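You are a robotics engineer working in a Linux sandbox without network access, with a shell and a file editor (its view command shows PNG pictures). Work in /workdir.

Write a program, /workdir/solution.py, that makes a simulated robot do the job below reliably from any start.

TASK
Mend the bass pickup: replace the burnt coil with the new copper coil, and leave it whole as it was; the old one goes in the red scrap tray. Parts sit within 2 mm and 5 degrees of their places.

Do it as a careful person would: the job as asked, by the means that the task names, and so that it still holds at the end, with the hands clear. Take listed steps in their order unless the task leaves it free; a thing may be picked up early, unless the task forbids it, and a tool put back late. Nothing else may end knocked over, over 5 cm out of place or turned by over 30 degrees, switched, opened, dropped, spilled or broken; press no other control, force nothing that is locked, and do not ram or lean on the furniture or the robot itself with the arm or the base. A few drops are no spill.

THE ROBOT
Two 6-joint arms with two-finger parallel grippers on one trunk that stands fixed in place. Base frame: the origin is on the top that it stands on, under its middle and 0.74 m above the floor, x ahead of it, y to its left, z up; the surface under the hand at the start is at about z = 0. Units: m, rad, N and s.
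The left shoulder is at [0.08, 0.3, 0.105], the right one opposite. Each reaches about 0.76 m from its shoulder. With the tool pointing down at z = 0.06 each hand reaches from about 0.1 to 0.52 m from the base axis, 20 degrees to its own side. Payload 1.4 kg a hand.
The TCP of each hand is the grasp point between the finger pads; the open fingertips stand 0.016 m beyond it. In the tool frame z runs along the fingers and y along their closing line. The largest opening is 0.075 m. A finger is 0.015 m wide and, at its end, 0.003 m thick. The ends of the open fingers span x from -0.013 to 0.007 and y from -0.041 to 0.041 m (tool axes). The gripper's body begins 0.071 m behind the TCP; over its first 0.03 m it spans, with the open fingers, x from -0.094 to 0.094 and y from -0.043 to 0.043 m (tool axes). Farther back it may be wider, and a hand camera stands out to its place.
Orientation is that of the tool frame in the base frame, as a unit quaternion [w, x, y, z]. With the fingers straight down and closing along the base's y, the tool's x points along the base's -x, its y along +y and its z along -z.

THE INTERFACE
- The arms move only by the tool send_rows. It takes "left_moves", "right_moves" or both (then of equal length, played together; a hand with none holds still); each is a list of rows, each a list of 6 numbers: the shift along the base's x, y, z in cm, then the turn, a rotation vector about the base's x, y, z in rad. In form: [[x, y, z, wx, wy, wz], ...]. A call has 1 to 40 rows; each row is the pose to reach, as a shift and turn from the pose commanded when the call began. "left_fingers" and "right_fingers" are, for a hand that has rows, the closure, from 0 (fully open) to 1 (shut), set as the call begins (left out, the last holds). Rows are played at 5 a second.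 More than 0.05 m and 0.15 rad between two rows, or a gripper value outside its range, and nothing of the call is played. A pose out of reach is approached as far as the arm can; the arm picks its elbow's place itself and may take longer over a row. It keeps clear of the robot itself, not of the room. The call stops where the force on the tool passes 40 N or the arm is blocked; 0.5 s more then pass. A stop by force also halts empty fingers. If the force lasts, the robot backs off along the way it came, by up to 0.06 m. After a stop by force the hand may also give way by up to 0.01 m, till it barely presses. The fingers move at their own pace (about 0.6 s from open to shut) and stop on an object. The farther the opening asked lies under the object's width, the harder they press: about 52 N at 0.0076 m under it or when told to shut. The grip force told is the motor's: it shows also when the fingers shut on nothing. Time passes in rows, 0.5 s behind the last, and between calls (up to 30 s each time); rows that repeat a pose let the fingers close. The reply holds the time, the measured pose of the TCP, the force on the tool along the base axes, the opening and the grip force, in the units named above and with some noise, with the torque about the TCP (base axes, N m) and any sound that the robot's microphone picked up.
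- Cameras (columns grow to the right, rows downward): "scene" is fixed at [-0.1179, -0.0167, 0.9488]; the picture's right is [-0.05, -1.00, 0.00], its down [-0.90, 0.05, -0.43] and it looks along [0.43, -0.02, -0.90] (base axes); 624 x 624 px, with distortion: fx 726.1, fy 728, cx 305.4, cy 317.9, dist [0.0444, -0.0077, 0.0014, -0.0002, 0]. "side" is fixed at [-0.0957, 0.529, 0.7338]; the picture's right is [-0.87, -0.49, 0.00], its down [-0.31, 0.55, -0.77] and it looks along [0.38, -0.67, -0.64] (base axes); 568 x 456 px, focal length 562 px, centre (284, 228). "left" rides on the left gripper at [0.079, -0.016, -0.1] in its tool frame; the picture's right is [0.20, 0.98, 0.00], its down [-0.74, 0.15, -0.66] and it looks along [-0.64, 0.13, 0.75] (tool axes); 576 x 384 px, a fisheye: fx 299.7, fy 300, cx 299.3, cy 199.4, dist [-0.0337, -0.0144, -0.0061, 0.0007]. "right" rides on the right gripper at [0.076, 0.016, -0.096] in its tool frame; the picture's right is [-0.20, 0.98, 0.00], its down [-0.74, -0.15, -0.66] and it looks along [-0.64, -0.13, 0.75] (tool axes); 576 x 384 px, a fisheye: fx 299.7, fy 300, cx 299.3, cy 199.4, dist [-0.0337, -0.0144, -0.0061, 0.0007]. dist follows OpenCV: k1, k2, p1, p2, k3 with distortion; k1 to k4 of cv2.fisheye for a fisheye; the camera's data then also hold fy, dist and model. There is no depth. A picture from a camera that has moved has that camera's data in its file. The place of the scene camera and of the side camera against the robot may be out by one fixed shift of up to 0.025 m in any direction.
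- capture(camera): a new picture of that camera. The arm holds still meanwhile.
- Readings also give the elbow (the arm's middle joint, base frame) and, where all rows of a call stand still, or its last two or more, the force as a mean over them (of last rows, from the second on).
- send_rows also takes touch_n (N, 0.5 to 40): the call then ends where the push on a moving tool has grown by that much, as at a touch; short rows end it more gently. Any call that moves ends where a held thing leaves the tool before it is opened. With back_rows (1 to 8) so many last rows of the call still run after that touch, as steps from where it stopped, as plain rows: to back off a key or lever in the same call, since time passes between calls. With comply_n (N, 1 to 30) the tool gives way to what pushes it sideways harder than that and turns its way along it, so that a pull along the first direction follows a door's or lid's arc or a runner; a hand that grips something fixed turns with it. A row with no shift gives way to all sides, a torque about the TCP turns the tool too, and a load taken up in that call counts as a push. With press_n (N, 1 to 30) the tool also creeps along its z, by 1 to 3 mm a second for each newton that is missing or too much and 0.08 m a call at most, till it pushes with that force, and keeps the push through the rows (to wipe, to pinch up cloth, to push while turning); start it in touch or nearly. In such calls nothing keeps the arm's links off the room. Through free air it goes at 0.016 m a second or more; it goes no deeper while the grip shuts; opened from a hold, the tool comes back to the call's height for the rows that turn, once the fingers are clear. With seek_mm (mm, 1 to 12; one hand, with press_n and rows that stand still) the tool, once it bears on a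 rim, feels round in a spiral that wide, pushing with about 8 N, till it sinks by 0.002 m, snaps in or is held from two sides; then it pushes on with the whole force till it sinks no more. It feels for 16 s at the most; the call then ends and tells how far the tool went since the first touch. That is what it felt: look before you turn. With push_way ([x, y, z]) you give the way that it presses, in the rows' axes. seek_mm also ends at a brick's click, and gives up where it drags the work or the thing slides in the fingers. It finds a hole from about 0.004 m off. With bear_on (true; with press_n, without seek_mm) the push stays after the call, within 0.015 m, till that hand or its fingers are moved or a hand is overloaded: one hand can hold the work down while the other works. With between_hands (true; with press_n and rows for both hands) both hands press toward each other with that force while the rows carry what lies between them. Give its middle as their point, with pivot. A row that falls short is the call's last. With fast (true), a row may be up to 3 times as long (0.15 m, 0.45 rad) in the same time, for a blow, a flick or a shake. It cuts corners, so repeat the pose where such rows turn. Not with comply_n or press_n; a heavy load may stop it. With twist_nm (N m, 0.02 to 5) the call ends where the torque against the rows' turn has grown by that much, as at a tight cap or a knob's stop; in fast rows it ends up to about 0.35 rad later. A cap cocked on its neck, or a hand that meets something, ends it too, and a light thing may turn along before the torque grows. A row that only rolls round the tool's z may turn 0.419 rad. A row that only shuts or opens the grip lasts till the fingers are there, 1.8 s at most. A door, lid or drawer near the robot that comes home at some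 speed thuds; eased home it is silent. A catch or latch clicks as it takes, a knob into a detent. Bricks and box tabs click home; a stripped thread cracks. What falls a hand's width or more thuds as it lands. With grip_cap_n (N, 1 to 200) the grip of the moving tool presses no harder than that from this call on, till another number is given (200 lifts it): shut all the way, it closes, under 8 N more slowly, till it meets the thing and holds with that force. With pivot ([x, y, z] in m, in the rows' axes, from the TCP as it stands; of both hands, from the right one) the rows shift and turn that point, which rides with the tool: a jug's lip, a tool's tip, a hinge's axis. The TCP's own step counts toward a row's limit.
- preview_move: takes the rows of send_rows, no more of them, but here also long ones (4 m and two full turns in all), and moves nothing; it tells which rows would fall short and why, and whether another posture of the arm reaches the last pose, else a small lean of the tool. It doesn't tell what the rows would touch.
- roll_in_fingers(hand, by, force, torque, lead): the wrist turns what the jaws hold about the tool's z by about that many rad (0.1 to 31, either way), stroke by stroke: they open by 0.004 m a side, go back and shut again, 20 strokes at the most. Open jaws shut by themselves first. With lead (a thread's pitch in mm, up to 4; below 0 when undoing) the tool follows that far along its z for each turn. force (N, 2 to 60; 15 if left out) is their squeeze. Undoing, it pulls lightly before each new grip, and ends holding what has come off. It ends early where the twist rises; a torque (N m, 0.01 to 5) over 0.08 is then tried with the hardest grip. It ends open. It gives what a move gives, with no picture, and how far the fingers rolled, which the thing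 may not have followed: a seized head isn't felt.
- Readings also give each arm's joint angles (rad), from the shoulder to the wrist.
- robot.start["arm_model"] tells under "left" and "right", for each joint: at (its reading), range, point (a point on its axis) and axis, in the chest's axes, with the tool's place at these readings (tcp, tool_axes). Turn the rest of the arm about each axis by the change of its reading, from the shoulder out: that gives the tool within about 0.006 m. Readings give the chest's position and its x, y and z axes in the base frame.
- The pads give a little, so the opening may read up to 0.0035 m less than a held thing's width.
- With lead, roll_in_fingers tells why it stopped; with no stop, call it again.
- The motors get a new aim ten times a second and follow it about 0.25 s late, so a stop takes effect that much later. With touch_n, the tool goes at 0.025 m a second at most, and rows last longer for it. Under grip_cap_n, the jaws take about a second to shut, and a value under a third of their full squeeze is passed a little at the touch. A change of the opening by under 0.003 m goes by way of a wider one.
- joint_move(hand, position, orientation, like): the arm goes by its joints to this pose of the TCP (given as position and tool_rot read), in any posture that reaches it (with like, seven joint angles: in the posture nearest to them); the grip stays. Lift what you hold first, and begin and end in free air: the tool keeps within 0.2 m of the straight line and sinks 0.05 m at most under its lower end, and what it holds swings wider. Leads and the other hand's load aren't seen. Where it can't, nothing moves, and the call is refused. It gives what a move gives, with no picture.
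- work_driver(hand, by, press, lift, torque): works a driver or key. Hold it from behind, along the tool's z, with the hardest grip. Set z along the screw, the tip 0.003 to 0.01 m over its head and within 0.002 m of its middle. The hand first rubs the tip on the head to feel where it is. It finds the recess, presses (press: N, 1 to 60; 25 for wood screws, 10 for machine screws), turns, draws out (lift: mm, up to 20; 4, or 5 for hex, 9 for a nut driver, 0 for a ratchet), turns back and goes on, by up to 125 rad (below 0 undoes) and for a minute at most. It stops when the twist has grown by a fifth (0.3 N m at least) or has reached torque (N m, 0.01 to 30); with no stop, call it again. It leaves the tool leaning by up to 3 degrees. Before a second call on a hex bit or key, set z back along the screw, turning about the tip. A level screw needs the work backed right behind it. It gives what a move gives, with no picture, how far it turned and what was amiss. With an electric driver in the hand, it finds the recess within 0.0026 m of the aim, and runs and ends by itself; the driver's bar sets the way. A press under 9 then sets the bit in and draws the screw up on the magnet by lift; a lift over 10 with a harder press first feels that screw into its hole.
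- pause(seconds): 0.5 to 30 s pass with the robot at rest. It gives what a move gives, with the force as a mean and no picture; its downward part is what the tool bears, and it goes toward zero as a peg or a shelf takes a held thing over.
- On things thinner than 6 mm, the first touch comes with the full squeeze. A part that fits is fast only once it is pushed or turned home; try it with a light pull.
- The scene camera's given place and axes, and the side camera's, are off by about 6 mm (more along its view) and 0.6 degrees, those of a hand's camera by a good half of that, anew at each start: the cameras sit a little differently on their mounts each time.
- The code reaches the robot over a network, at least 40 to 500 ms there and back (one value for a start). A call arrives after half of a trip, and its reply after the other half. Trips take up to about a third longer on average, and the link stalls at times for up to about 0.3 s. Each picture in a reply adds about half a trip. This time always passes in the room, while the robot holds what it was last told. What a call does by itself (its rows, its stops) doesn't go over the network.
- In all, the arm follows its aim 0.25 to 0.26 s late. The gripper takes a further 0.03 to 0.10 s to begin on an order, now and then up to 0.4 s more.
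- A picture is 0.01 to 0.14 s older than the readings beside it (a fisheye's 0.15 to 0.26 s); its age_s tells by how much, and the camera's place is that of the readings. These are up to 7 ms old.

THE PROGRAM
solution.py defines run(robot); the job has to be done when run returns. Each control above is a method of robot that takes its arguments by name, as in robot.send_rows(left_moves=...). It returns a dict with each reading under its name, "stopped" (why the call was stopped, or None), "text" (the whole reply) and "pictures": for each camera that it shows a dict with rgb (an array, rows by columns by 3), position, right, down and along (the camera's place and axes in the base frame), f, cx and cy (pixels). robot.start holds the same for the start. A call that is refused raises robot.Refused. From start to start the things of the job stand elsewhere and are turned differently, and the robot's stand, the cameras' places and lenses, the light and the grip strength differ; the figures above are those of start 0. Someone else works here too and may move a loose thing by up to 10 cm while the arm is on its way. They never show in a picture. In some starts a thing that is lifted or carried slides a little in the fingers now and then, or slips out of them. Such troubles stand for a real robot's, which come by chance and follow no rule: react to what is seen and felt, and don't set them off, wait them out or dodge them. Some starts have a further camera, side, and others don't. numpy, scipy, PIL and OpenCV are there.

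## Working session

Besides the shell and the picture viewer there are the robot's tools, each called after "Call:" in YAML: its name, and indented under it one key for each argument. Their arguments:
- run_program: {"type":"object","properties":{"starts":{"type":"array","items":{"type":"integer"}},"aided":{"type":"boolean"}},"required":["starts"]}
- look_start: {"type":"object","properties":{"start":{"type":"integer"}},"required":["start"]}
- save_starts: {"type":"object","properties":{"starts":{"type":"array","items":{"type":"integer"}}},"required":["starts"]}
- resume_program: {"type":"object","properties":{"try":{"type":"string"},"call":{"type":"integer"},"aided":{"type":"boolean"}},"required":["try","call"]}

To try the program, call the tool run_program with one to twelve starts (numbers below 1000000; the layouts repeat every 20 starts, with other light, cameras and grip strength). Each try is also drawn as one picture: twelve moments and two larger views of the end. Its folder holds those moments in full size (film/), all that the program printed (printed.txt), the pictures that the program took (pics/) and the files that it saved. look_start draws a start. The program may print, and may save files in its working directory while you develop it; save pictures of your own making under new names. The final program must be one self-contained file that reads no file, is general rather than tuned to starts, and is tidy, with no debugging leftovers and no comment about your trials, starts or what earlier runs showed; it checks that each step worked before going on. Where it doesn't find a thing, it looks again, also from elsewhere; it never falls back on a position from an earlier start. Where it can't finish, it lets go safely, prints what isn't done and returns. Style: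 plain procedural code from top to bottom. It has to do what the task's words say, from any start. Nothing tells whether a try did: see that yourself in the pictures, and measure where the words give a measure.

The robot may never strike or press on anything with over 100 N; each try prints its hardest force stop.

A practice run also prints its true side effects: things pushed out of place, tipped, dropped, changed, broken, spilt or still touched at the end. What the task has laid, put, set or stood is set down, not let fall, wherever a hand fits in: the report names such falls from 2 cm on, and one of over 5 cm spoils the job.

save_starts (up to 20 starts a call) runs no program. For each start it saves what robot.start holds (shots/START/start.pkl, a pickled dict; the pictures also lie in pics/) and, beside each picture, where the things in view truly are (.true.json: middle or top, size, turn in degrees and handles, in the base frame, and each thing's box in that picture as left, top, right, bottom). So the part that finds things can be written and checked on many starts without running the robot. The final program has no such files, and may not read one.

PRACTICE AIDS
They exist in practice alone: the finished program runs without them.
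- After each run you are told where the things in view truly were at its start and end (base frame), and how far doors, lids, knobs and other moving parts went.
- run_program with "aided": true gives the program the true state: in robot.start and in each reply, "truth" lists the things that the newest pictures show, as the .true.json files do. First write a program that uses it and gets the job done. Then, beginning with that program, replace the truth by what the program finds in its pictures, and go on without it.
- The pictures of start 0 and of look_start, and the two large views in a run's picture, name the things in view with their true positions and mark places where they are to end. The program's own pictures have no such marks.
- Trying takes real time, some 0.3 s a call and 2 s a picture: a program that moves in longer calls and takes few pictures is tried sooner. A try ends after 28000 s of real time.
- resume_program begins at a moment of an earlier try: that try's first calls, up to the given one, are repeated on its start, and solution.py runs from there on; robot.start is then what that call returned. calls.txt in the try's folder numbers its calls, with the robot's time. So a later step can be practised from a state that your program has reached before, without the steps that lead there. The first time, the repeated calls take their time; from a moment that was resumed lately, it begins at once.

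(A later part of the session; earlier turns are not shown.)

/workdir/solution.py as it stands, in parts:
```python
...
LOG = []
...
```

View /tmp/a.png

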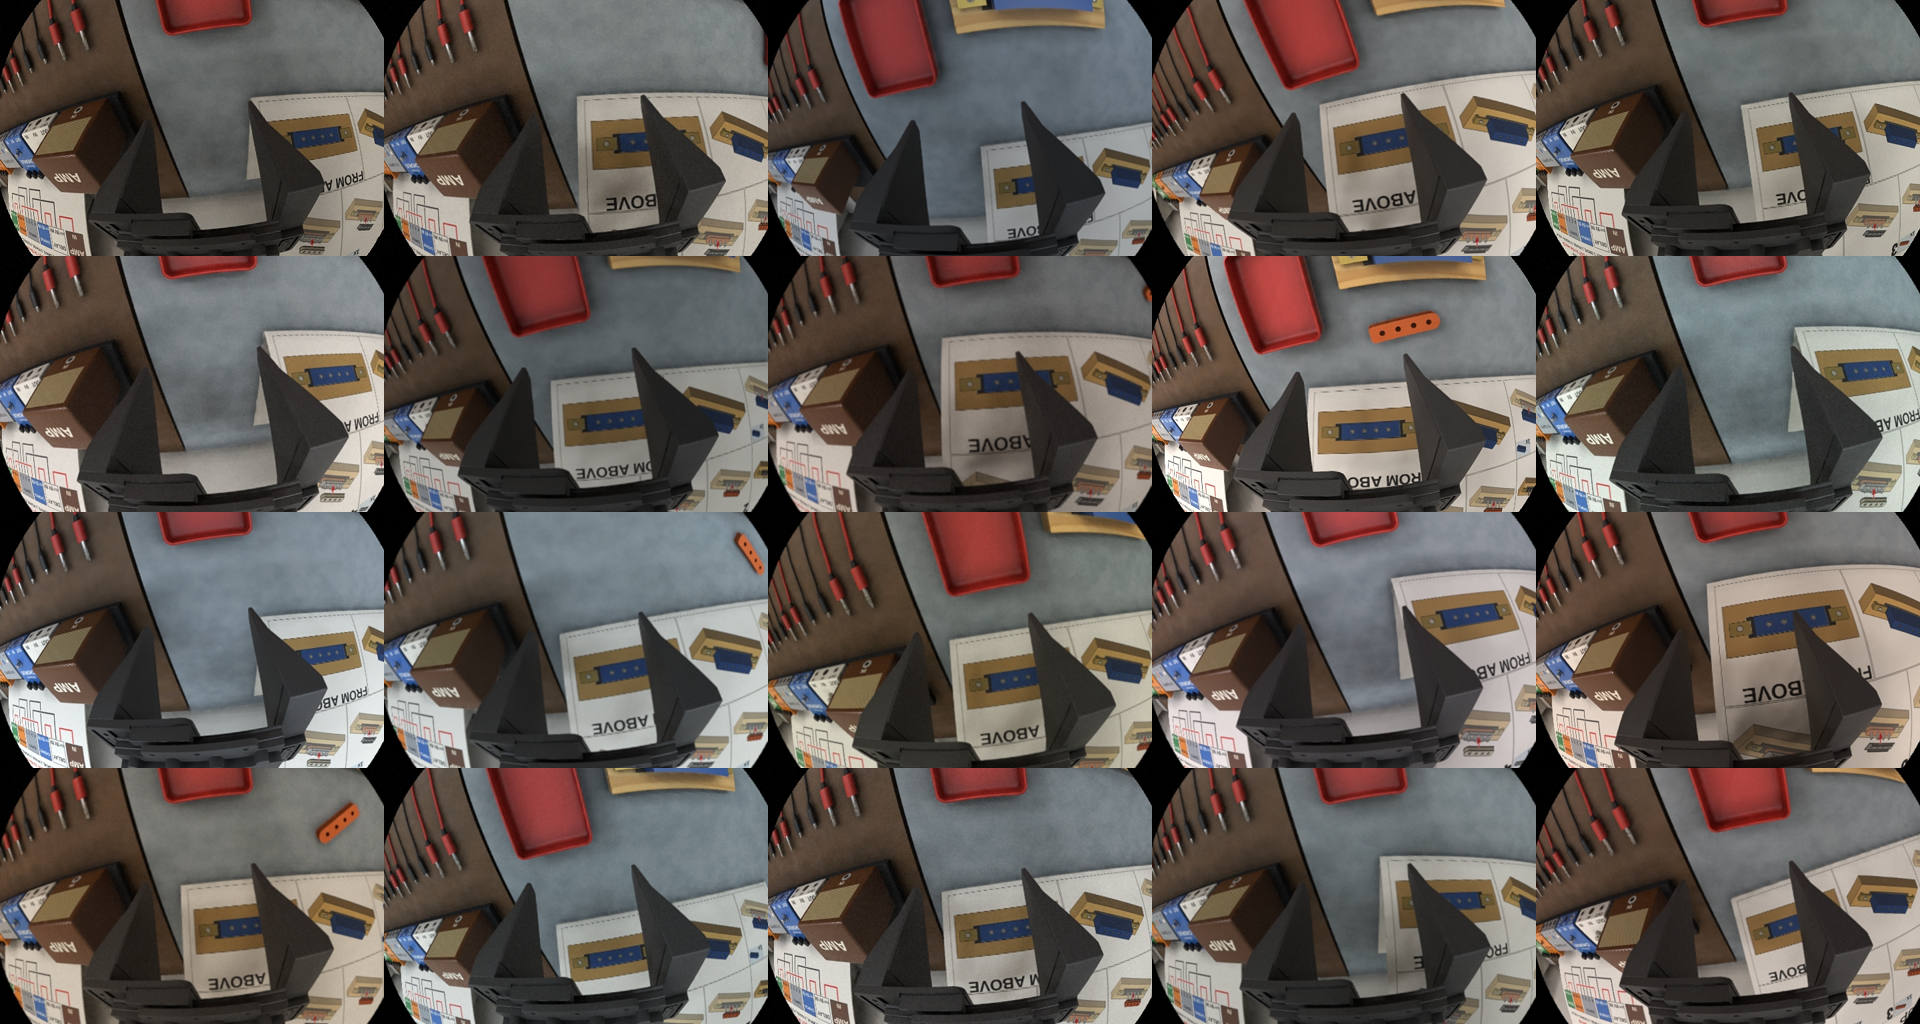

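```bash
cd /workdir; cat > dev/u.py <<'EOF'
import pickle, json, numpy as np, cv2
from scipy.spatial.transform import Rotation as Rot
np.set_printoptions(precision=2,suppress=True,linewidth=180)
def loadpic(path):
    c=json.load(open(path.replace('.png','.json')))
    c['rgb']=cv2.imread(path)[:,:,::-1].copy()
    return c
def camT(c):
    T=np.eye(4);R=np.column_stack([c['right'],c['down'],c['along']]);u,_,vt=np.linalg.svd(R)
    T[:3,:3]=u@vt;T[:3,3]=np.array(c['position'])*1000;return T
def proj(c,P):
    r=np.hypot(P[...,0],P[...,1])+1e-12;th=np.arctan2(r,P[...,2]);k=c['dist'];t2=th*th
    s=th*(1+t2*(k[0]+t2*(k[1]+t2*(k[2]+t2*k[3]))))/r
    return np.stack([c['f']*s*P[...,0]+c['cx'],c['fy']*s*P[...,1]+c['cy']],-1)
def xf(T,P): return np.asarray(P)@T[:3,:3].T+T[:3,3]
def mk(p,R=None,yaw=0):
    T=np.eye(4);T[:3,3]=p;T[:3,:3]=Rot.from_euler('z',yaw,degrees=True).as_matrix() if R is None else R;return T
def save(path,rgb): cv2.imwrite(path,np.ascontiguousarray(rgb[:,:,::-1]))
EOF
cat > /tmp/t.py <<'EOF'
import sys; sys.path.insert(0,'dev')
from u import *
H=mk([269,-115,0],yaw=-90)
out=[]
for f,z in (('004_start0/pics/104',22),('004_start0/pics/108',22),('004_start0/pics/108',52),('003_start0/pics/026',50)):
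    c=loadpic(f'runs/{f}_right.png');T=np.linalg.inv(camT(c))@H
    s=8
    X,Y=np.meshgrid(np.arange(-110,110,1/s),np.arange(-45,45,1/s) if z<30 else np.arange(-20,20,1/s))
    uv=proj(c,xf(T,np.stack([X,Y,X*0+z],-1))).astype(np.float32)
    im=cv2.remap(c['rgb'],uv[...,0],uv[...,1],cv2.INTER_CUBIC)
    for x in range(-110,110,10):
        cv2.line(im,((x+110)*s,0),((x+110)*s,12),(255,255,0));cv2.putText(im,str(x),((x+110)*s,25),0,.5,(255,255,0))
    y0=Y[0,0]
    for y in range(int(y0)//10*10+10,int(-y0),10):
        cv2.line(im,(0,int((y-y0)*s)),(12,int((y-y0)*s)),(255,255,0));cv2.putText(im,str(y),(14,int((y-y0)*s)),0,.5,(255,255,0))
    out.append(im)
save('/tmp/a.png',cv2.resize(np.vstack(out),None,fx=.75,fy=.75,interpolation=cv2.INTER_AREA))
EOF
python /tmp/t.py
```

```text
(no output)
```

View /tmp/a.png

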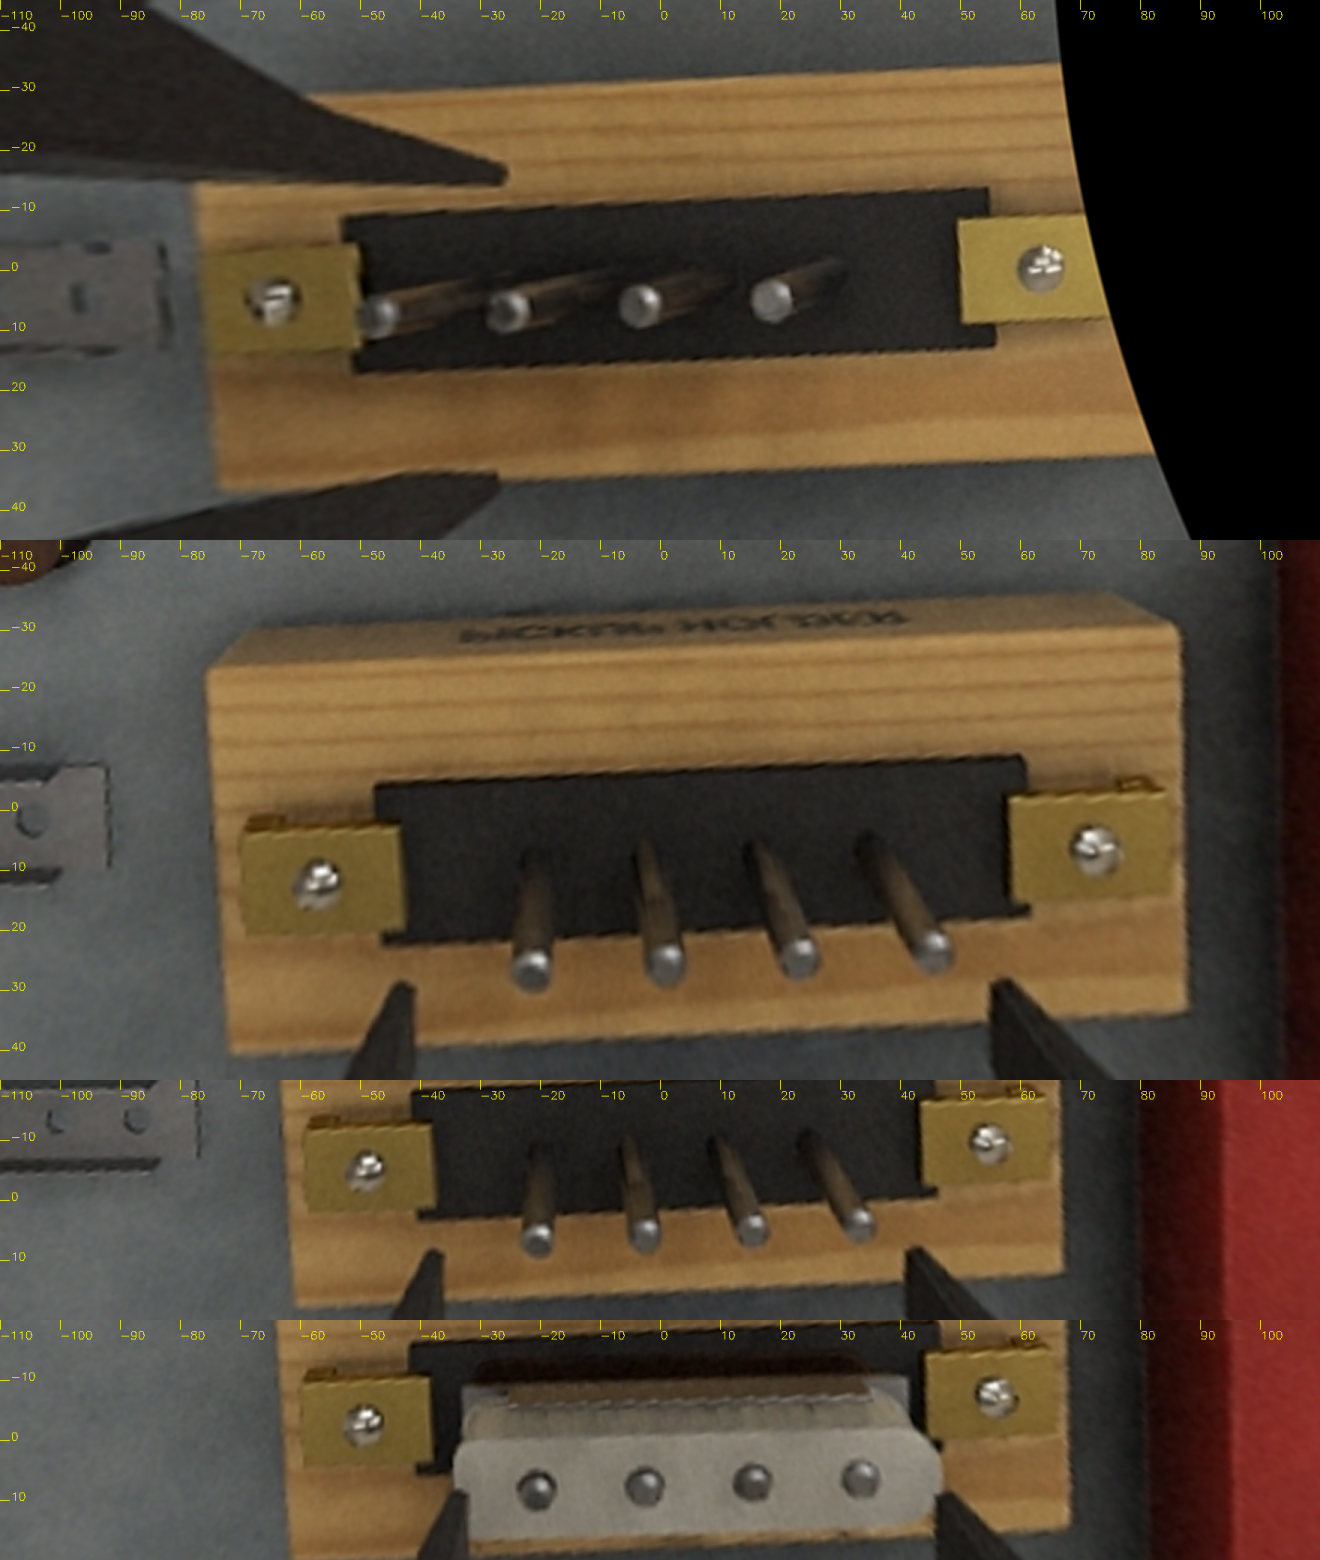

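```bash
cd /workdir; cat > dev/ba.py <<'EOF'
"""bundle adjustment of model dimensions from edges (dev only)"""
import sys; sys.path.insert(0,'/workdir/dev')
from u import *
from scipy.ndimage import map_coordinates, gaussian_filter
from scipy.optimize import least_squares

def seg(a,b,n,out,name,depth=0,sil=False):
    a=np.array(a,float);b=np.array(b,float);t=(np.arange(n)+.5)/n
    t=.06+.88*t
    P=a+(b-a)*t[:,None];D=np.tile((b-a)/np.linalg.norm(b-a),(n,1))
    return dict(P=P,D=D,N=np.tile(np.array(out,float),(n,1)),name=[name]*n,depth=np.full(n,float(depth)),sil=np.full(n,sil))
def arc(c,r,a0,a1,n,name,depth=0,sil=False,inward=False):
    a=np.radians(a0+(a1-a0)*(np.arange(n)+.5)/n);N=np.stack([np.cos(a),np.sin(a),0*a],1)
    return dict(P=np.array(c,float)+r*N,D=np.stack([-N[:,1],N[:,0],0*a],1),N=-N if inward else N,name=[name]*n,depth=np.full(n,float(depth)),sil=np.full(n,sil))
def rect(x0,x1,w,z,nx,ny,name,depth=0,sil=False):
    return [seg((x0,w,z),(x1,w,z),nx,(0,1,0),name+'+y',depth,sil),seg((x0,-w,z),(x1,-w,z),nx,(0,-1,0),name+'-y',depth,sil),
            seg((x1,-w,z),(x1,w,z),ny,(1,0,0),name+'+x',depth,sil),seg((x0,-w,z),(x0,w,z),ny,(-1,0,0),name+'-x',depth,sil)]
def cat(L): return {k:np.concatenate([np.asarray(l[k]) for l in L]) for k in L[0]}
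def box(x0,x1,w,z0,z1): return np.array([(x,y,z) for x in np.linspace(x0,x1,7) for y in (-w,w) for z in (z0,z1)],float)
def holes(g,r,z,name,inward=True,x0=0): return [arc((x0+k*g['pitch'],0,z),r,0,360,14,name,inward=inward) for k in (-1.5,-.5,.5,1.5)]
def coil(g,L,w,rc,z,h,rh,name,x0=0):
    a,b=x0-L/2,x0+L/2
    return [seg((a+rc,w,z),(b-w,w,z),24,(0,1,0),name+'+y',h),seg((a+rc,-w,z),(b-w,-w,z),24,(0,-1,0),name+'-y',h),
            arc((b-w,0,z),w,-90,90,16,name+'round',h),seg((a,-w+rc,z),(a,w-rc,z),5,(-1,0,0),name+'-x',h),
            arc((a+rc,w-rc,z),rc,90,180,4,name+'corner',h),arc((a+rc,-w+rc,z),rc,180,270,4,name+'corner',h)]+holes(g,rh,z,name+'hole')
def model(g,what):
    L=[]
    if 'holder' in what:
        L+=rect(-g['bl']/2,g['bl']/2,g['bw']/2,g['bh'],40,18,'block',g['bh'],True)
        L+=rect(-g['pl']/2,g['pl']/2,g['pw']/2,25,30,16,'plate',25-g['bh'],True)
        L+=rect(g['c0'],g['c1'],g['cw']/2,g['cz'],10,8,'clampA',2,True)+rect(-g['c1'],-g['c0'],g['cw']/2,g['cz'],10,8,'clampB',2,True)
    if 'pins' in what: L+=holes(g,g['pr'],g['pz'],'pin',False)
    if 'cover' in what: L+=rect(-g['vl']/2,g['vl']/2,g['vw']/2,g['vz'],24,8,'cover',g['vz']-25)+holes(g,g['vr'],g['vz'],'coverhole')
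    if 'white' in what: L+=coil(g,g['wl'],g['ww']/2,g['wc'],g['wz'],13,g['wr'],'white',g['wx'])
    if 'burnt' in what: L+=coil(g,g['kl'],g['kw']/2,g['kc'],36,11,g['kr'],'burnt',g['kx'])
    if 'screen' in what: L+=rect(-g['sl']/2,g['sl']/2,g['sw']/2,37,4,8,'screen',1)[2:]+holes(g,g['sr'],37,'screenhole')
    return cat(L)
def hullmask(c,T,P,m,grow):
    uv=proj(c,xf(T,P));h=cv2.convexHull(uv.astype(np.float32)).round().astype(np.int32)
    cv2.fillConvexPoly(m,h,1);cv2.polylines(m,[h],True,1,2*grow+1)
def fingermask(c):
    g=cv2.GaussianBlur(c['rgb'],(0,0),1.2).astype(float);d=((g.max(2)<62)&(g.max(2)-g.min(2)<14)).astype(np.uint8)
    d[:150]=0;d=cv2.morphologyEx(d,cv2.MORPH_OPEN,np.ones((3,3)));n,l=cv2.connectedComponents(d)
    return cv2.dilate(np.isin(l,[k for k in set(l[375,200:400]) if k]).astype(np.uint8),np.ones((9,9)))
def place(c,T,M):
    cam=np.linalg.inv(T)[:3,3];P=M['P'].copy();front=((cam-P)*M['N']).sum(1)>0
    P[front&M['sil'],2]-=M['depth'][front&M['sil']]
    return P,front
def measure(c,T,M,what,rad):
    P,front=place(c,T,M)
    uv=proj(c,xf(T,P));d=proj(c,xf(T,P+.1*M['D']))-uv;d/=np.linalg.norm(d,axis=1)[:,None];n=np.stack([-d[:,1],d[:,0]],1)
    n*=np.sign((n*(proj(c,xf(T,P+.1*M['N']))-uv)).sum(1))[:,None]
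    ok=(uv[:,0]>8)&(uv[:,0]<568)&(uv[:,1]>4)&(uv[:,1]<380)
    ij=np.clip(uv.round().astype(int),0,[575,383]);ok&=c['fm'][ij[:,1],ij[:,0]]==0
    low=proj(c,xf(T,P-M['depth'][:,None]*[0,0,1]));thick=((low-uv)*n).sum(1)
    ok&=~(front&~M['sil']&(thick>.5)&(thick<4))
    isn=lambda *s:np.array([x.startswith(s) for x in M['name']])
    def hide(P,sel,grow=2):
        m=np.zeros((384,576),np.uint8);hullmask(c,T,P,m,grow);ok[sel&(m[ij[:,1],ij[:,0]]>0)]=False
    hol=isn('block','plate','clamp')
    for s in (1,-1): hide(box(s*52,s*78,9,22,27.5),isn('block','plate'),1)
    if 'holder' in what:
        top={'cover':(46.5,13.2,53),'white':(43,10.5,50),'screen':(43,10.5,43),'burnt':(43,10.5,36)}
        for k,(l,w,z) in top.items():
            if k in what: hide(box(-l,l,w,25,z),hol)
        for k in (-1.5,-.5,.5,1.5):
            z0=37 if 'screen' in what else 36 if 'burnt' in what else 25
            if 'pins' in what: hide(box(k*19-2.5,k*19+2.5,2.5,z0,53),~isn('pin'),1)
    s=np.arange(-rad-1,rad+1.01,.25)
    q=uv[:,None,None]+s[None,:,None,None]*n[:,None,None]+np.array([-1,0,1.])[None,None,:,None]*d[:,None,None]*np.where(isn('pin')|np.array(['hole' in x for x in M['name']]),.5,1)[:,None,None,None]
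    v=np.stack([map_coordinates(c['sm'][...,k],[q[...,1],q[...,0]],order=3,prefilter=False) for k in range(3)],-1).mean(2)
    gr=np.linalg.norm(v[:,2:]-v[:,:-2],axis=2)*2;s=s[1:-1]
    pk=(gr[:,1:-1]>=gr[:,2:])&(gr[:,1:-1]>gr[:,:-2]);sc=np.where(pk,gr[:,1:-1]*np.exp(-.5*(s[1:-1]/rad)**2),0)
    i=sc.argmax(1)+1;r=np.arange(len(i));a,b,e=gr[r,i-1],gr[r,i],gr[r,i+1]
    off=s[i]+.25*.5*(a-e)/np.minimum(a-2*b+e,-1e-6);ok&=(sc.max(1)>0)&(b>5)
    return dict(ok=ok,pt=uv+off[:,None]*n,n=n,w=np.minimum(b/20,1),off=off)
def step(T,x): return T@mk(x[:3],Rot.from_rotvec(x[3:6]/50).as_matrix())
def view(path,what,pose=None,shift=None):
    c=loadpic(path);c['sm']=gaussian_filter(c['rgb'].astype(float),(.4,.4,0));c['fm']=fingermask(c)
    return dict(c=c,what=what,T=np.linalg.inv(camT(c))@(mk([269,-115,0],yaw=-90) if pose is None else pose),path=path)
def coarse(v,g):
    c=v['c'];M=model(g,v['what']);gx=cv2.Sobel(gaussian_filter(c['sm'],(1,1,0)),-1,1,0)/8;gy=cv2.Sobel(gaussian_filter(c['sm'],(1,1,0)),-1,0,1)/8
    best=None
    for yaw in np.arange(-4,4.1,1):
        T=v['T']@mk([0,0,0],yaw=yaw);m=measure(c,T,M,v['what'],1);P,_=place(c,T,M);uv=proj(c,xf(T,P));n=m['n']
        for dx in range(-24,25,2):
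            for dy in range(-24,25,2):
                ij=np.clip((uv+[dx,dy]).round().astype(int),0,[575,383])
                sc=np.minimum(np.linalg.norm(gx[ij[:,1],ij[:,0]]*n[:,:1]+gy[ij[:,1],ij[:,0]]*n[:,1:],axis=1),12).sum()
                if best is None or sc>best[0]: best=(sc,T,uv+[dx,dy],P)
    _,T,uv,P=best
    x=least_squares(lambda x:np.r_[(proj(c,xf(step(T,x),P))-uv).ravel(),x[3:]*10],np.zeros(6)).x;v['T']=step(T,x)
def adjust(V,g,free,rads):
    for rad in rads:
        ms=[measure(v['c'],v['T'],model(g,v['what']),v['what'],rad) for v in V]
        def res(v,m,M,x):
            T=step(v['T'],x);P,_=place(v['c'],v['T'],M);return (((proj(v['c'],xf(T,P))-m['pt'])*m['n']).sum(1)*m['w'])[m['ok']]
        for it in range(4):
            A=np.eye(len(free)+6*len(V))*1e-2;b=np.zeros(len(A));cache={}
            for k,(v,m) in enumerate(zip(V,ms)):
                key=tuple(v['what'])
                if key not in cache: cache[key]=[model(g,key)]+[model({**g,f:g[f]+.01},key) for f in free]
                Ms=cache[key];r=res(v,m,Ms[0],np.zeros(6))
                J=np.stack([res(v,m,M,np.zeros(6))-r for M in Ms[1:]]+[res(v,m,Ms[0],np.eye(6)[j]*.01)-r for j in range(6)],1)/.01
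                w=1/(1+(r/(.15*rad))**2);ix=np.r_[np.arange(len(free)),len(free)+6*k+np.arange(6)].astype(int)
                A[np.ix_(ix,ix)]+=J.T@(J*w[:,None]);b[ix]-=J.T@(w*r)
            x=np.linalg.solve(A,b)
            for j,f in enumerate(free): g[f]+=x[j]
            for k,v in enumerate(V): v['T']=step(v['T'],x[len(free)+6*k:][:6])
    sd=np.sqrt(np.diag(np.linalg.inv(A)))*.2
    print(' '.join(f'{f}={g[f]:.2f}({sd[j]:.2f})' for j,f in enumerate(free)))
def draw(V,g,out,crop=(170,0,430,260),sc=2.5,cols=3):
    ims=[]
    for v in V:
        c=v['c'];M=model(g,v['what']);m=measure(c,v['T'],M,v['what'],2);P,_=place(c,v['T'],M);uv=proj(c,xf(v['T'],P))
        cr=v.get('crop',crop)
        im=cv2.resize(c['rgb'][cr[1]:cr[3],cr[0]:cr[2]],None,fx=sc,fy=sc,interpolation=cv2.INTER_CUBIC)
        for p,ok,o in zip(uv,m['ok'],m['off']):
            cv2.circle(im,tuple((((p-cr[:2]+.5)*sc-.5)*16).round().astype(int)),16,(0,255,0) if ok and abs(o)<.5 else (255,0,0) if ok else (0,0,255),-1,cv2.LINE_AA,4)
        ims.append(im)
    while len(ims)%cols: ims.append(ims[0]*0)
    save(out,np.vstack([np.hstack(ims[i:i+cols]) for i in range(0,len(ims),cols)]))
G=dict(bl=170,bw=68,bh=22,pl=112,pw=27,c0=52,c1=78,cw=18,cz=27,pitch=19,pr=2.5,pz=52,vl=93,vw=26.4,vz=52.5,vr=3,wl=86,ww=18,wc=4,wz=50,wr=3,wx=0,kl=86,kw=21,kc=5,kr=3,kx=0,sl=86,sw=21,sr=3)
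EOF
cat > /tmp/t.py <<'EOF'
import sys; sys.path.insert(0,'dev')
from ba import *
g=dict(G);R='runs/%s_start0/pics/%03d_right.png'
V=[view(R%('002',k),('holder','cover')) for k in (9,13,20)]+[view(R%('003',7),('holder','cover'))]+[view(R%('003',k),('holder','white','screen')) for k in (22,26,32)]
V+=[view(R%('004',k),('holder','burnt','pins')) for k in (78,82,86)]+[view(R%('004',k),('holder','pins')) for k in (104,108)]
for v in V: coarse(v,g)
adjust(V,g,[],[6,4])
adjust(V,g,'bl bw pl pw c0 c1 cw'.split(),[6,4,3,3])
adjust(V,g,'bl bw bh pl pw c0 c1 cw cz pr pz vl vw vz vr wl ww wc wz wr wx kl kw kc kr kx'.split(),[3,3,2,2,2])
for v in V:
    E=camT(v['c'])@v['T'];print(v['path'][-25:],E[:3,3],np.degrees(Rot.from_matrix(E[:3,:3]@mk([0,0,0],yaw=90)[:3,:3]).as_rotvec()))
draw([V[i] for i in (3,5,6,7,9,11)],g,'/tmp/a.png')
pickle.dump((V,g),open('/tmp/ba.pkl','wb'))
EOF
python /tmp/t.py
```

```text
bl=168.66(0.06) bw=69.06(0.02) pl=111.25(0.08) pw=27.68(0.02) c0=50.86(0.02) c1=78.91(0.04) cw=17.24(0.02)
bl=168.10(0.09) bw=68.85(0.04) bh=21.36(0.05) pl=111.21(0.09) pw=27.36(0.02) c0=51.27(0.03) c1=77.38(0.04) cw=16.96(0.02) cz=28.25(0.04) pr=2.99(0.01) pz=50.72(0.05) vl=92.71(0.06) vw=26.50(0.04) vz=51.75(0.06) vr=3.25(0.01) wl=85.88(0.09) ww=18.21(0.05) wc=3.59(0.24) wz=49.62(0.06) wr=3.46(0.01) wx=-0.00(0.04) kl=86.02(0.11) kw=21.81(0.05) kc=6.70(0.32) kr=3.00(2.00) kx=0.18(0.05)
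start0/pics/009_right.png [ 270.64 -114.85   -6.71] [-0.84  2.04 -2.49]
start0/pics/013_right.png [ 270.87 -114.18   -6.93] [-0.82  2.08 -2.47]
start0/pics/020_right.png [ 275.07 -125.38    1.98] [-2.3  -1.35 -3.23]
start0/pics/007_right.png [ 272.1  -113.75   -6.96] [-0.62  2.08 -2.41]
start0/pics/022_right.png [ 269.65 -113.41   -6.91] [-0.75  2.11 -2.27]
start0/pics/026_right.png [ 278.78 -122.4    -6.27] [ 0.16  2.3  -2.49]
start0/pics/032_right.png [ 270.5  -115.23   -5.95] [ 0.74  2.15 -2.13]
start0/pics/078_right.png [ 278.11 -121.98   -6.14] [ 0.14  2.34 -2.57]
start0/pics/082_right.png [ 269.52 -114.11   -5.76] [-0.77  2.06 -2.06]
start0/pics/086_right.png [ 271.54 -113.89   -7.1 ] [-0.82  2.12 -2.47]
start0/pics/104_right.png [ 270.31 -114.23   -6.94] [-0.71  2.32 -2.5 ]
start0/pics/108_right.png [ 277.09 -122.73   -6.03] [ 0.07  3.   -2.57]
```

View /tmp/a.png

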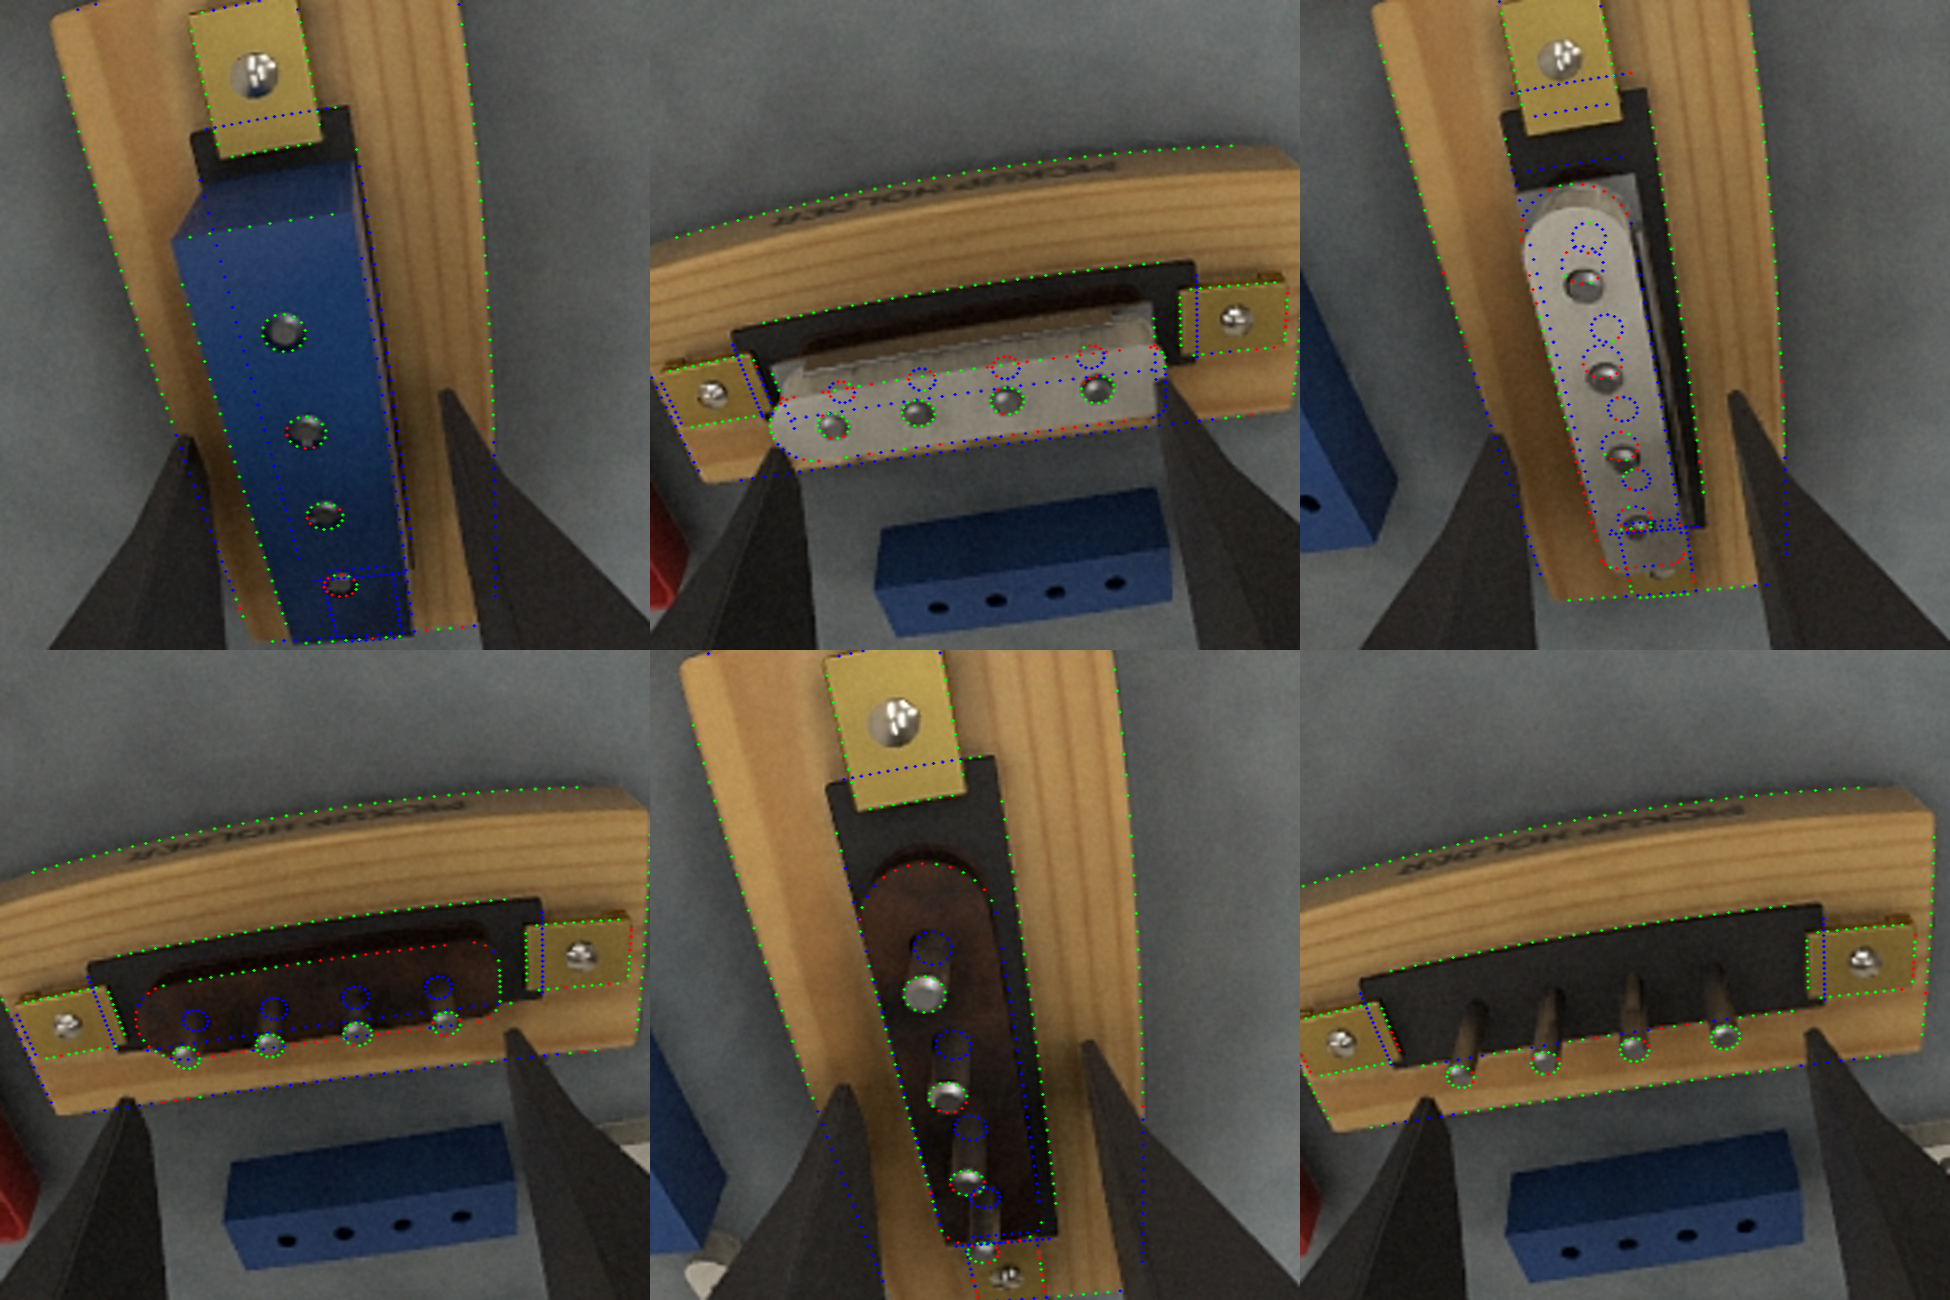

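```bash
cd /workdir; cat > dev/base1.py <<'EOF'
import os, pickle, json, time
import numpy as np, cv2
from scipy.spatial.transform import Rotation as Rot
np.set_printoptions(precision=3,suppress=True,linewidth=180)
S = {}; LOG = []
JOINTS = [0, 1, 3, 4, 5, 6]
def frame(p=(0, 0, 0), w=(0, 0, 0)):
    T = np.eye(4); T[:3, :3] = cv2.Rodrigues(np.array(w, float))[0]; T[:3, 3] = p; return T
def turn_of(T): return Rot.from_matrix(T[:3, :3]).as_rotvec()
def down(p, deg):
    a = np.radians(deg); T = frame(p); T[:3, :3] = [[np.cos(a), np.sin(a), 0], [np.sin(a), -np.cos(a), 0], [0, 0, -1]]; return T
def fk(q):
    T = frame(S['chest']); J = []
    for a, p, d in zip(S['axis'], S['point'], q - S['at']):
        J.append((T[:3, :3] @ a, T[:3, :3] @ p + T[:3, 3]))
        G = frame(w=a * d); G[:3, 3] = p - G[:3, :3] @ p; T = T @ G
    T = T @ S['tool']
    return T, np.array([np.r_[np.cross(a, T[:3, 3] - p), a] for a, p in J]).T
def ik(T, q):
    q = q.copy()
    for i in range(40):
        F, J = fk(q); e = np.r_[T[:3, 3] - F[:3, 3], turn_of(T @ np.linalg.inv(F))]
        d = np.linalg.solve(J, e); q += d * min(1, .3 / (np.abs(d).max() + 1e-12))
        if np.abs(d).max() < 1e-6: break
    return q
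def keep(r, tag=''):
    S['r'] = r; w, x, y, z = r['right_tool_rot']
    S['T'] = frame(np.array(r['right_position']) * 1000, Rot.from_quat([x, y, z, w]).as_rotvec())
    S['qr'] = np.array(r['right_joint angles'])[JOINTS]; S['q'] = ik(S['T'], S['qr'])
    LOG.append(dict(tag=tag, q=S['q'], qr=S['qr'], cmd=S.get('cmd'), T=S['T'], F=r['right_wrist_force'], M=r['right_wrist_torque'], t=r['time'], gap=r['right_finger_gap'], stopped=r['stopped']))
def init(robot):
    m = robot.start['arm_model']['right']
    S['chest'] = np.array([0, 0, 105.]); S['at'] = np.array(m['at'])[JOINTS]
    S['axis'] = np.array(m['axis'])[JOINTS]; S['axis'] /= np.linalg.norm(S['axis'], axis=1)[:, None]
    S['point'] = np.array(m['point'])[JOINTS] * 1000
    S['tool'] = frame(np.array(m['tcp']) * 1000, Rot.from_matrix(np.array(m['tool_axes']).T).as_rotvec())
    keep(robot.start); S['cmd'] = S['q'].copy()
def play(robot, qs, tag='', **kw):
    A = fk(S['cmd'])[0]; rows = []
    for q in qs:
        B = fk(q)[0]; rows.append([float(v) for v in np.r_[(B[:3, 3] - A[:3, 3]) / 10, turn_of(B @ np.linalg.inv(A))]])
    r = robot.send_rows(right_moves=rows, **kw); S['cmd'] = qs[-1].copy(); keep(r, tag); return r
def gq(robot, q, hold=0, **kw):
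    n = int(np.abs(q - S['cmd']).max() / .06) + 1
    return play(robot, [S['cmd'] + (q - S['cmd']) * k / n for k in range(1, n + 1)] + [q] * hold, **kw)
def snap(robot, cam='right', tag=''):
    c = robot.capture(camera=cam)['pictures'][cam]
    LOG.append(dict(LOG[-1], tag='snap:' + tag, pic=c)); return c
def save(): pickle.dump(LOG, open('log.pkl', 'wb'))
EOF
cat > dev/e4.py <<'EOF'
def run(robot):
    init(robot)
    c = [t for t in robot.start['truth'] if 'cover' in t['name']][0]['centre']
    gq(robot, ik(down([300, -250, 170], 200), S['q']))
    q0 = ik(down([c[0]*1000, c[1]*1000, 105], 270), S['q'])
    gq(robot, q0)
    for f in (0, .3, .6, .75, 1):
        gq(robot, q0, hold=4, right_fingers=f); snap(robot, tag='fing')
    gq(robot, q0, hold=4, right_fingers=.2)
    sg = np.array([1, 1, -1, 1, 1, 1.])
    for k, a in enumerate(np.r_[np.arange(0, .05, .005), np.arange(.05, -.05, -.005), np.arange(-.05, .0501, .005)]):
        gq(robot, q0 + a * sg * np.array([1, 1, .8, 1.2, 1.2, 1.2]), tag='sweep')
        if k % 4 == 0: snap(robot, tag='sweep')
    save()
EOF
cat dev/base1.py dev/e4.py > solution.py
```

```text
(no output)
```

Call:
run_program:
  starts: [0,2,5]
  aided: true

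```text
start 0: the program ran to its end; ended at 64 s after 77 calls; force stops 0; side effects: none; picture: runs/005_start0/film.png
truly, at the start (base frame, m): copper coil middle [0.146, -0.047, 0.006], turned 101.0 degrees; white taped coil middle [0.269, -0.115, 0.044], turned -90.0 degrees; blue pickup cover middle [0.269, -0.115, 0.039], turned -90.0 degrees; scrap top [0.284, -0.275, 0.004], turned 0.0 degrees; valve shield middle [0.379, 0.275, 0.03], turned -90.0 degrees; valve shield middle [0.439, 0.275, 0.03], turned -90.0 degrees; valve shield middle [0.379, 0.219, 0.03], turned -90.0 degrees; green pilot jewel middle [0.319, 0.275, 0.009], turned -90.0 degrees; valve shield middle [0.379, 0.163, 0.03], turned -90.0 degrees; red scrap tray middle [0.284, -0.275, 0.013], turned 0.0 degrees; pointer knob middle [0.259, 0.275, 0.008], turned -100.0 degrees; red fuse cap middle [0.319, 0.163, 0.01], turned -90.0 degrees; pointer knob middle [0.259, 0.219, 0.008], turned -145.0 degrees; red patch plug middle [0.31, -0.422, 0.007], turned -90.0 degrees; pointer knob middle [0.259, 0.163, 0.008], turned -60.0 degrees; pointer knob middle [0.199, 0.275, 0.008], turned -70.0 degrees
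truly, at the end (base frame, m): copper coil middle [0.146, -0.047, 0.006], turned 101.0 degrees; blue pickup cover middle [0.269, -0.115, 0.039], turned -90.0 degrees; scrap top [0.284, -0.275, 0.004], turned 0.0 degrees; valve shield middle [0.379, 0.275, 0.03], turned -90.0 degrees; valve shield middle [0.439, 0.275, 0.03], turned -90.0 degrees; valve shield middle [0.379, 0.219, 0.03], turned -90.0 degrees; green pilot jewel middle [0.319, 0.275, 0.009], turned -90.0 degrees; valve shield middle [0.379, 0.163, 0.03], turned -90.0 degrees; pointer knob middle [0.259, 0.275, 0.008], turned -100.0 degrees; red fuse cap middle [0.319, 0.163, 0.01], turned -90.0 degrees; pointer knob middle [0.259, 0.219, 0.008], turned -145.0 degrees; red scrap tray middle [0.284, -0.275, 0.013], turned 0.0 degrees; pointer knob middle [0.259, 0.163, 0.008], turned -60.0 degrees; pointer knob middle [0.199, 0.275, 0.008], turned -70.0 degrees; amplifier chassis middle [0.284, 0.5, 0.063], turned -90.0 degrees; pointer knob middle [0.199, 0.219, 0.008], turned -125.0 degrees

start 2: the program ran to its end; ended at 61 s after 77 calls; force stops 0; side effects: none; picture: runs/005_start2/film.png
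truly, at the start (base frame, m): copper coil middle [0.188, -0.082, 0.006], turned 104.0 degrees; white taped coil middle [0.319, -0.215, 0.044], turned -90.0 degrees; blue pickup cover middle [0.319, -0.215, 0.039], turned -90.0 degrees; scrap top [0.334, -0.375, 0.004], turned 0.0 degrees; amplifier chassis middle [0.334, 0.4, 0.063], turned -90.0 degrees; red scrap tray middle [0.334, -0.375, 0.013], turned 0.0 degrees; pointer knob middle [0.309, 0.175, 0.008], turned -100.0 degrees; green pilot jewel middle [0.369, 0.175, 0.009], turned -90.0 degrees; pointer knob middle [0.249, 0.175, 0.008], turned -70.0 degrees; valve shield middle [0.429, 0.175, 0.03], turned -90.0 degrees; pointer knob middle [0.309, 0.119, 0.008], turned -145.0 degrees; pointer knob middle [0.249, 0.119, 0.008], turned -125.0 degrees; valve shield middle [0.429, 0.119, 0.03], turned -90.0 degrees; valve shield middle [0.489, 0.175, 0.03], turned -90.0 degrees; red patch plug middle [0.36, -0.522, 0.007], turned -90.0 degrees; pointer knob middle [0.309, 0.063, 0.008], turned -60.0 degrees
truly, at the end (base frame, m): copper coil middle [0.188, -0.082, 0.006], turned 104.0 degrees; blue pickup cover middle [0.319, -0.215, 0.039], turned -90.0 degrees; scrap top [0.334, -0.375, 0.004], turned 0.0 degrees; amplifier chassis middle [0.334, 0.4, 0.063], turned -90.0 degrees; pointer knob middle [0.309, 0.175, 0.008], turned -100.0 degrees; green pilot jewel middle [0.369, 0.175, 0.009], turned -90.0 degrees; pointer knob middle [0.249, 0.175, 0.008], turned -70.0 degrees; red scrap tray middle [0.334, -0.375, 0.013], turned 0.0 degrees; valve shield middle [0.429, 0.175, 0.03], turned -90.0 degrees; pointer knob middle [0.309, 0.119, 0.008], turned -145.0 degrees; pointer knob middle [0.249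, 0.119, 0.008], turned -125.0 degrees; valve shield middle [0.429, 0.119, 0.03], turned -90.0 degrees; valve shield middle [0.489, 0.175, 0.03], turned -90.0 degrees; pointer knob middle [0.309, 0.063, 0.008], turned -60.0 degrees; red fuse cap middle [0.369, 0.063, 0.01], turned -90.0 degrees; pointer knob middle [0.249, 0.063, 0.008], turned -40.0 degrees

start 5: the program ran to its end; ended at 69 s after 77 calls; force stops 0; side effects: none; picture: runs/005_start5/film.png
truly, at the start (base frame, m): copper coil middle [0.152, 0.0, 0.006], turned 39.0 degrees; blue pickup cover middle [0.269, -0.115, 0.039], turned -90.0 degrees; scrap top [0.284, -0.275, 0.004], turned 0.0 degrees; valve shield middle [0.379, 0.275, 0.03], turned -90.0 degrees; valve shield middle [0.439, 0.275, 0.03], turned -90.0 degrees; valve shield middle [0.379, 0.219, 0.03], turned -90.0 degrees; green pilot jewel middle [0.319, 0.275, 0.009], turned -90.0 degrees; valve shield middle [0.379, 0.163, 0.03], turned -90.0 degrees; red scrap tray middle [0.284, -0.275, 0.013], turned 0.0 degrees; pointer knob middle [0.259, 0.275, 0.008], turned -100.0 degrees; red fuse cap middle [0.319, 0.163, 0.01], turned -90.0 degrees; pointer knob middle [0.259, 0.219, 0.008], turned -145.0 degrees; red patch plug middle [0.31, -0.422, 0.007], turned -90.0 degrees; pointer knob middle [0.259, 0.163, 0.008], turned -60.0 degrees; red patch plug middle [0.31, -0.464, 0.007], turned -90.0 degrees; pointer knob middle [0.199, 0.275, 0.008], turned -70.0 degrees
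truly, at the end (base frame, m): copper coil middle [0.152, 0.0, 0.006], turned 39.0 degrees; white taped coil middle [0.269, -0.115, 0.044], turned -90.0 degrees; blue pickup cover middle [0.269, -0.115, 0.039], turned -90.0 degrees; scrap top [0.284, -0.275, 0.004], turned 0.0 degrees; valve shield middle [0.379, 0.275, 0.03], turned -90.0 degrees; valve shield middle [0.439, 0.275, 0.03], turned -90.0 degrees; valve shield middle [0.379, 0.219, 0.03], turned -90.0 degrees; green pilot jewel middle [0.319, 0.275, 0.009], turned -90.0 degrees; valve shield middle [0.379, 0.163, 0.03], turned -90.0 degrees; pointer knob middle [0.259, 0.275, 0.008], turned -100.0 degrees; red fuse cap middle [0.319, 0.163, 0.01], turned -90.0 degrees; pointer knob middle [0.259, 0.219, 0.008], turned -145.0 degrees; red scrap tray middle [0.284, -0.275, 0.013], turned 0.0 degrees; pointer knob middle [0.259, 0.163, 0.008], turned -60.0 degrees; pointer knob middle [0.199, 0.275, 0.008], turned -70.0 degrees; amplifier chassis middle [0.284, 0.5, 0.063], turned -90.0 degrees
```

```bash
cd /workdir; python -c "import matplotlib" ; cat > dev/plot.py <<'EOF'
import numpy as np, cv2
def panel(series,title,w=320,h=240,yr=None):
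    im=np.full((h,w,3),255,np.uint8);X=np.concatenate([s[0] for s in series]);Y=np.concatenate([s[1] for s in series])
    x0,x1=X.min(),X.max();y0,y1=(Y.min(),Y.max()) if yr is None else yr
    cols=[(200,0,0),(0,150,0),(0,0,220),(150,0,150),(0,150,150),(0,0,0)]
    for k,(x,y) in enumerate(series):
        p=np.stack([10+(np.array(x)-x0)/(x1-x0+1e-9)*(w-20),h-10-(np.array(y)-y0)/(y1-y0+1e-9)*(h-35)],1).round().astype(np.int32)
        cv2.polylines(im,[p],False,cols[k%6],1,cv2.LINE_AA)
        for q in p: cv2.circle(im,tuple(map(int,q)),2,cols[k%6],-1)
    cv2.putText(im,f'{title} x[{x0:.3g},{x1:.3g}] y[{y0:.3g},{y1:.3g}]',(3,14),0,.42,(0,0,0));cv2.rectangle(im,(0,0),(w-1,h-1),(150,150,150))
    return im
EOF
cat > /tmp/t.py <<'EOF'
import sys; sys.path.insert(0,'dev')
from u import *; from plot import panel
rows=[]
for s in (0,2,5):
    L=[l for l in pickle.load(open(f'runs/005_start{s}/log.pkl','rb')) if l['tag']=='sweep']
    c=np.array([l['cmd'] for l in L]);q=np.array([l['q'] for l in L]);qr=np.array([l['qr'] for l in L])
    rows.append(np.hstack([panel([((c-c[0])[:,j]*1e3,(q-c)[:,j]*1e3),((c-c[0])[:,j]*1e3,(qr-c)[:,j]*1e3)],f'j{j}',w=300,h=220) for j in range(6)]))
    print([l['stopped'] for l in L if l['stopped']])
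save('/tmp/a.png',np.vstack(rows))
EOF
python /tmp/t.py
```

```text
[]
[]
[]Traceback (most recent call last):
  File "<string>", line 1, in <module>
    import matplotlib
ModuleNotFoundError: No module named 'matplotlib'
```

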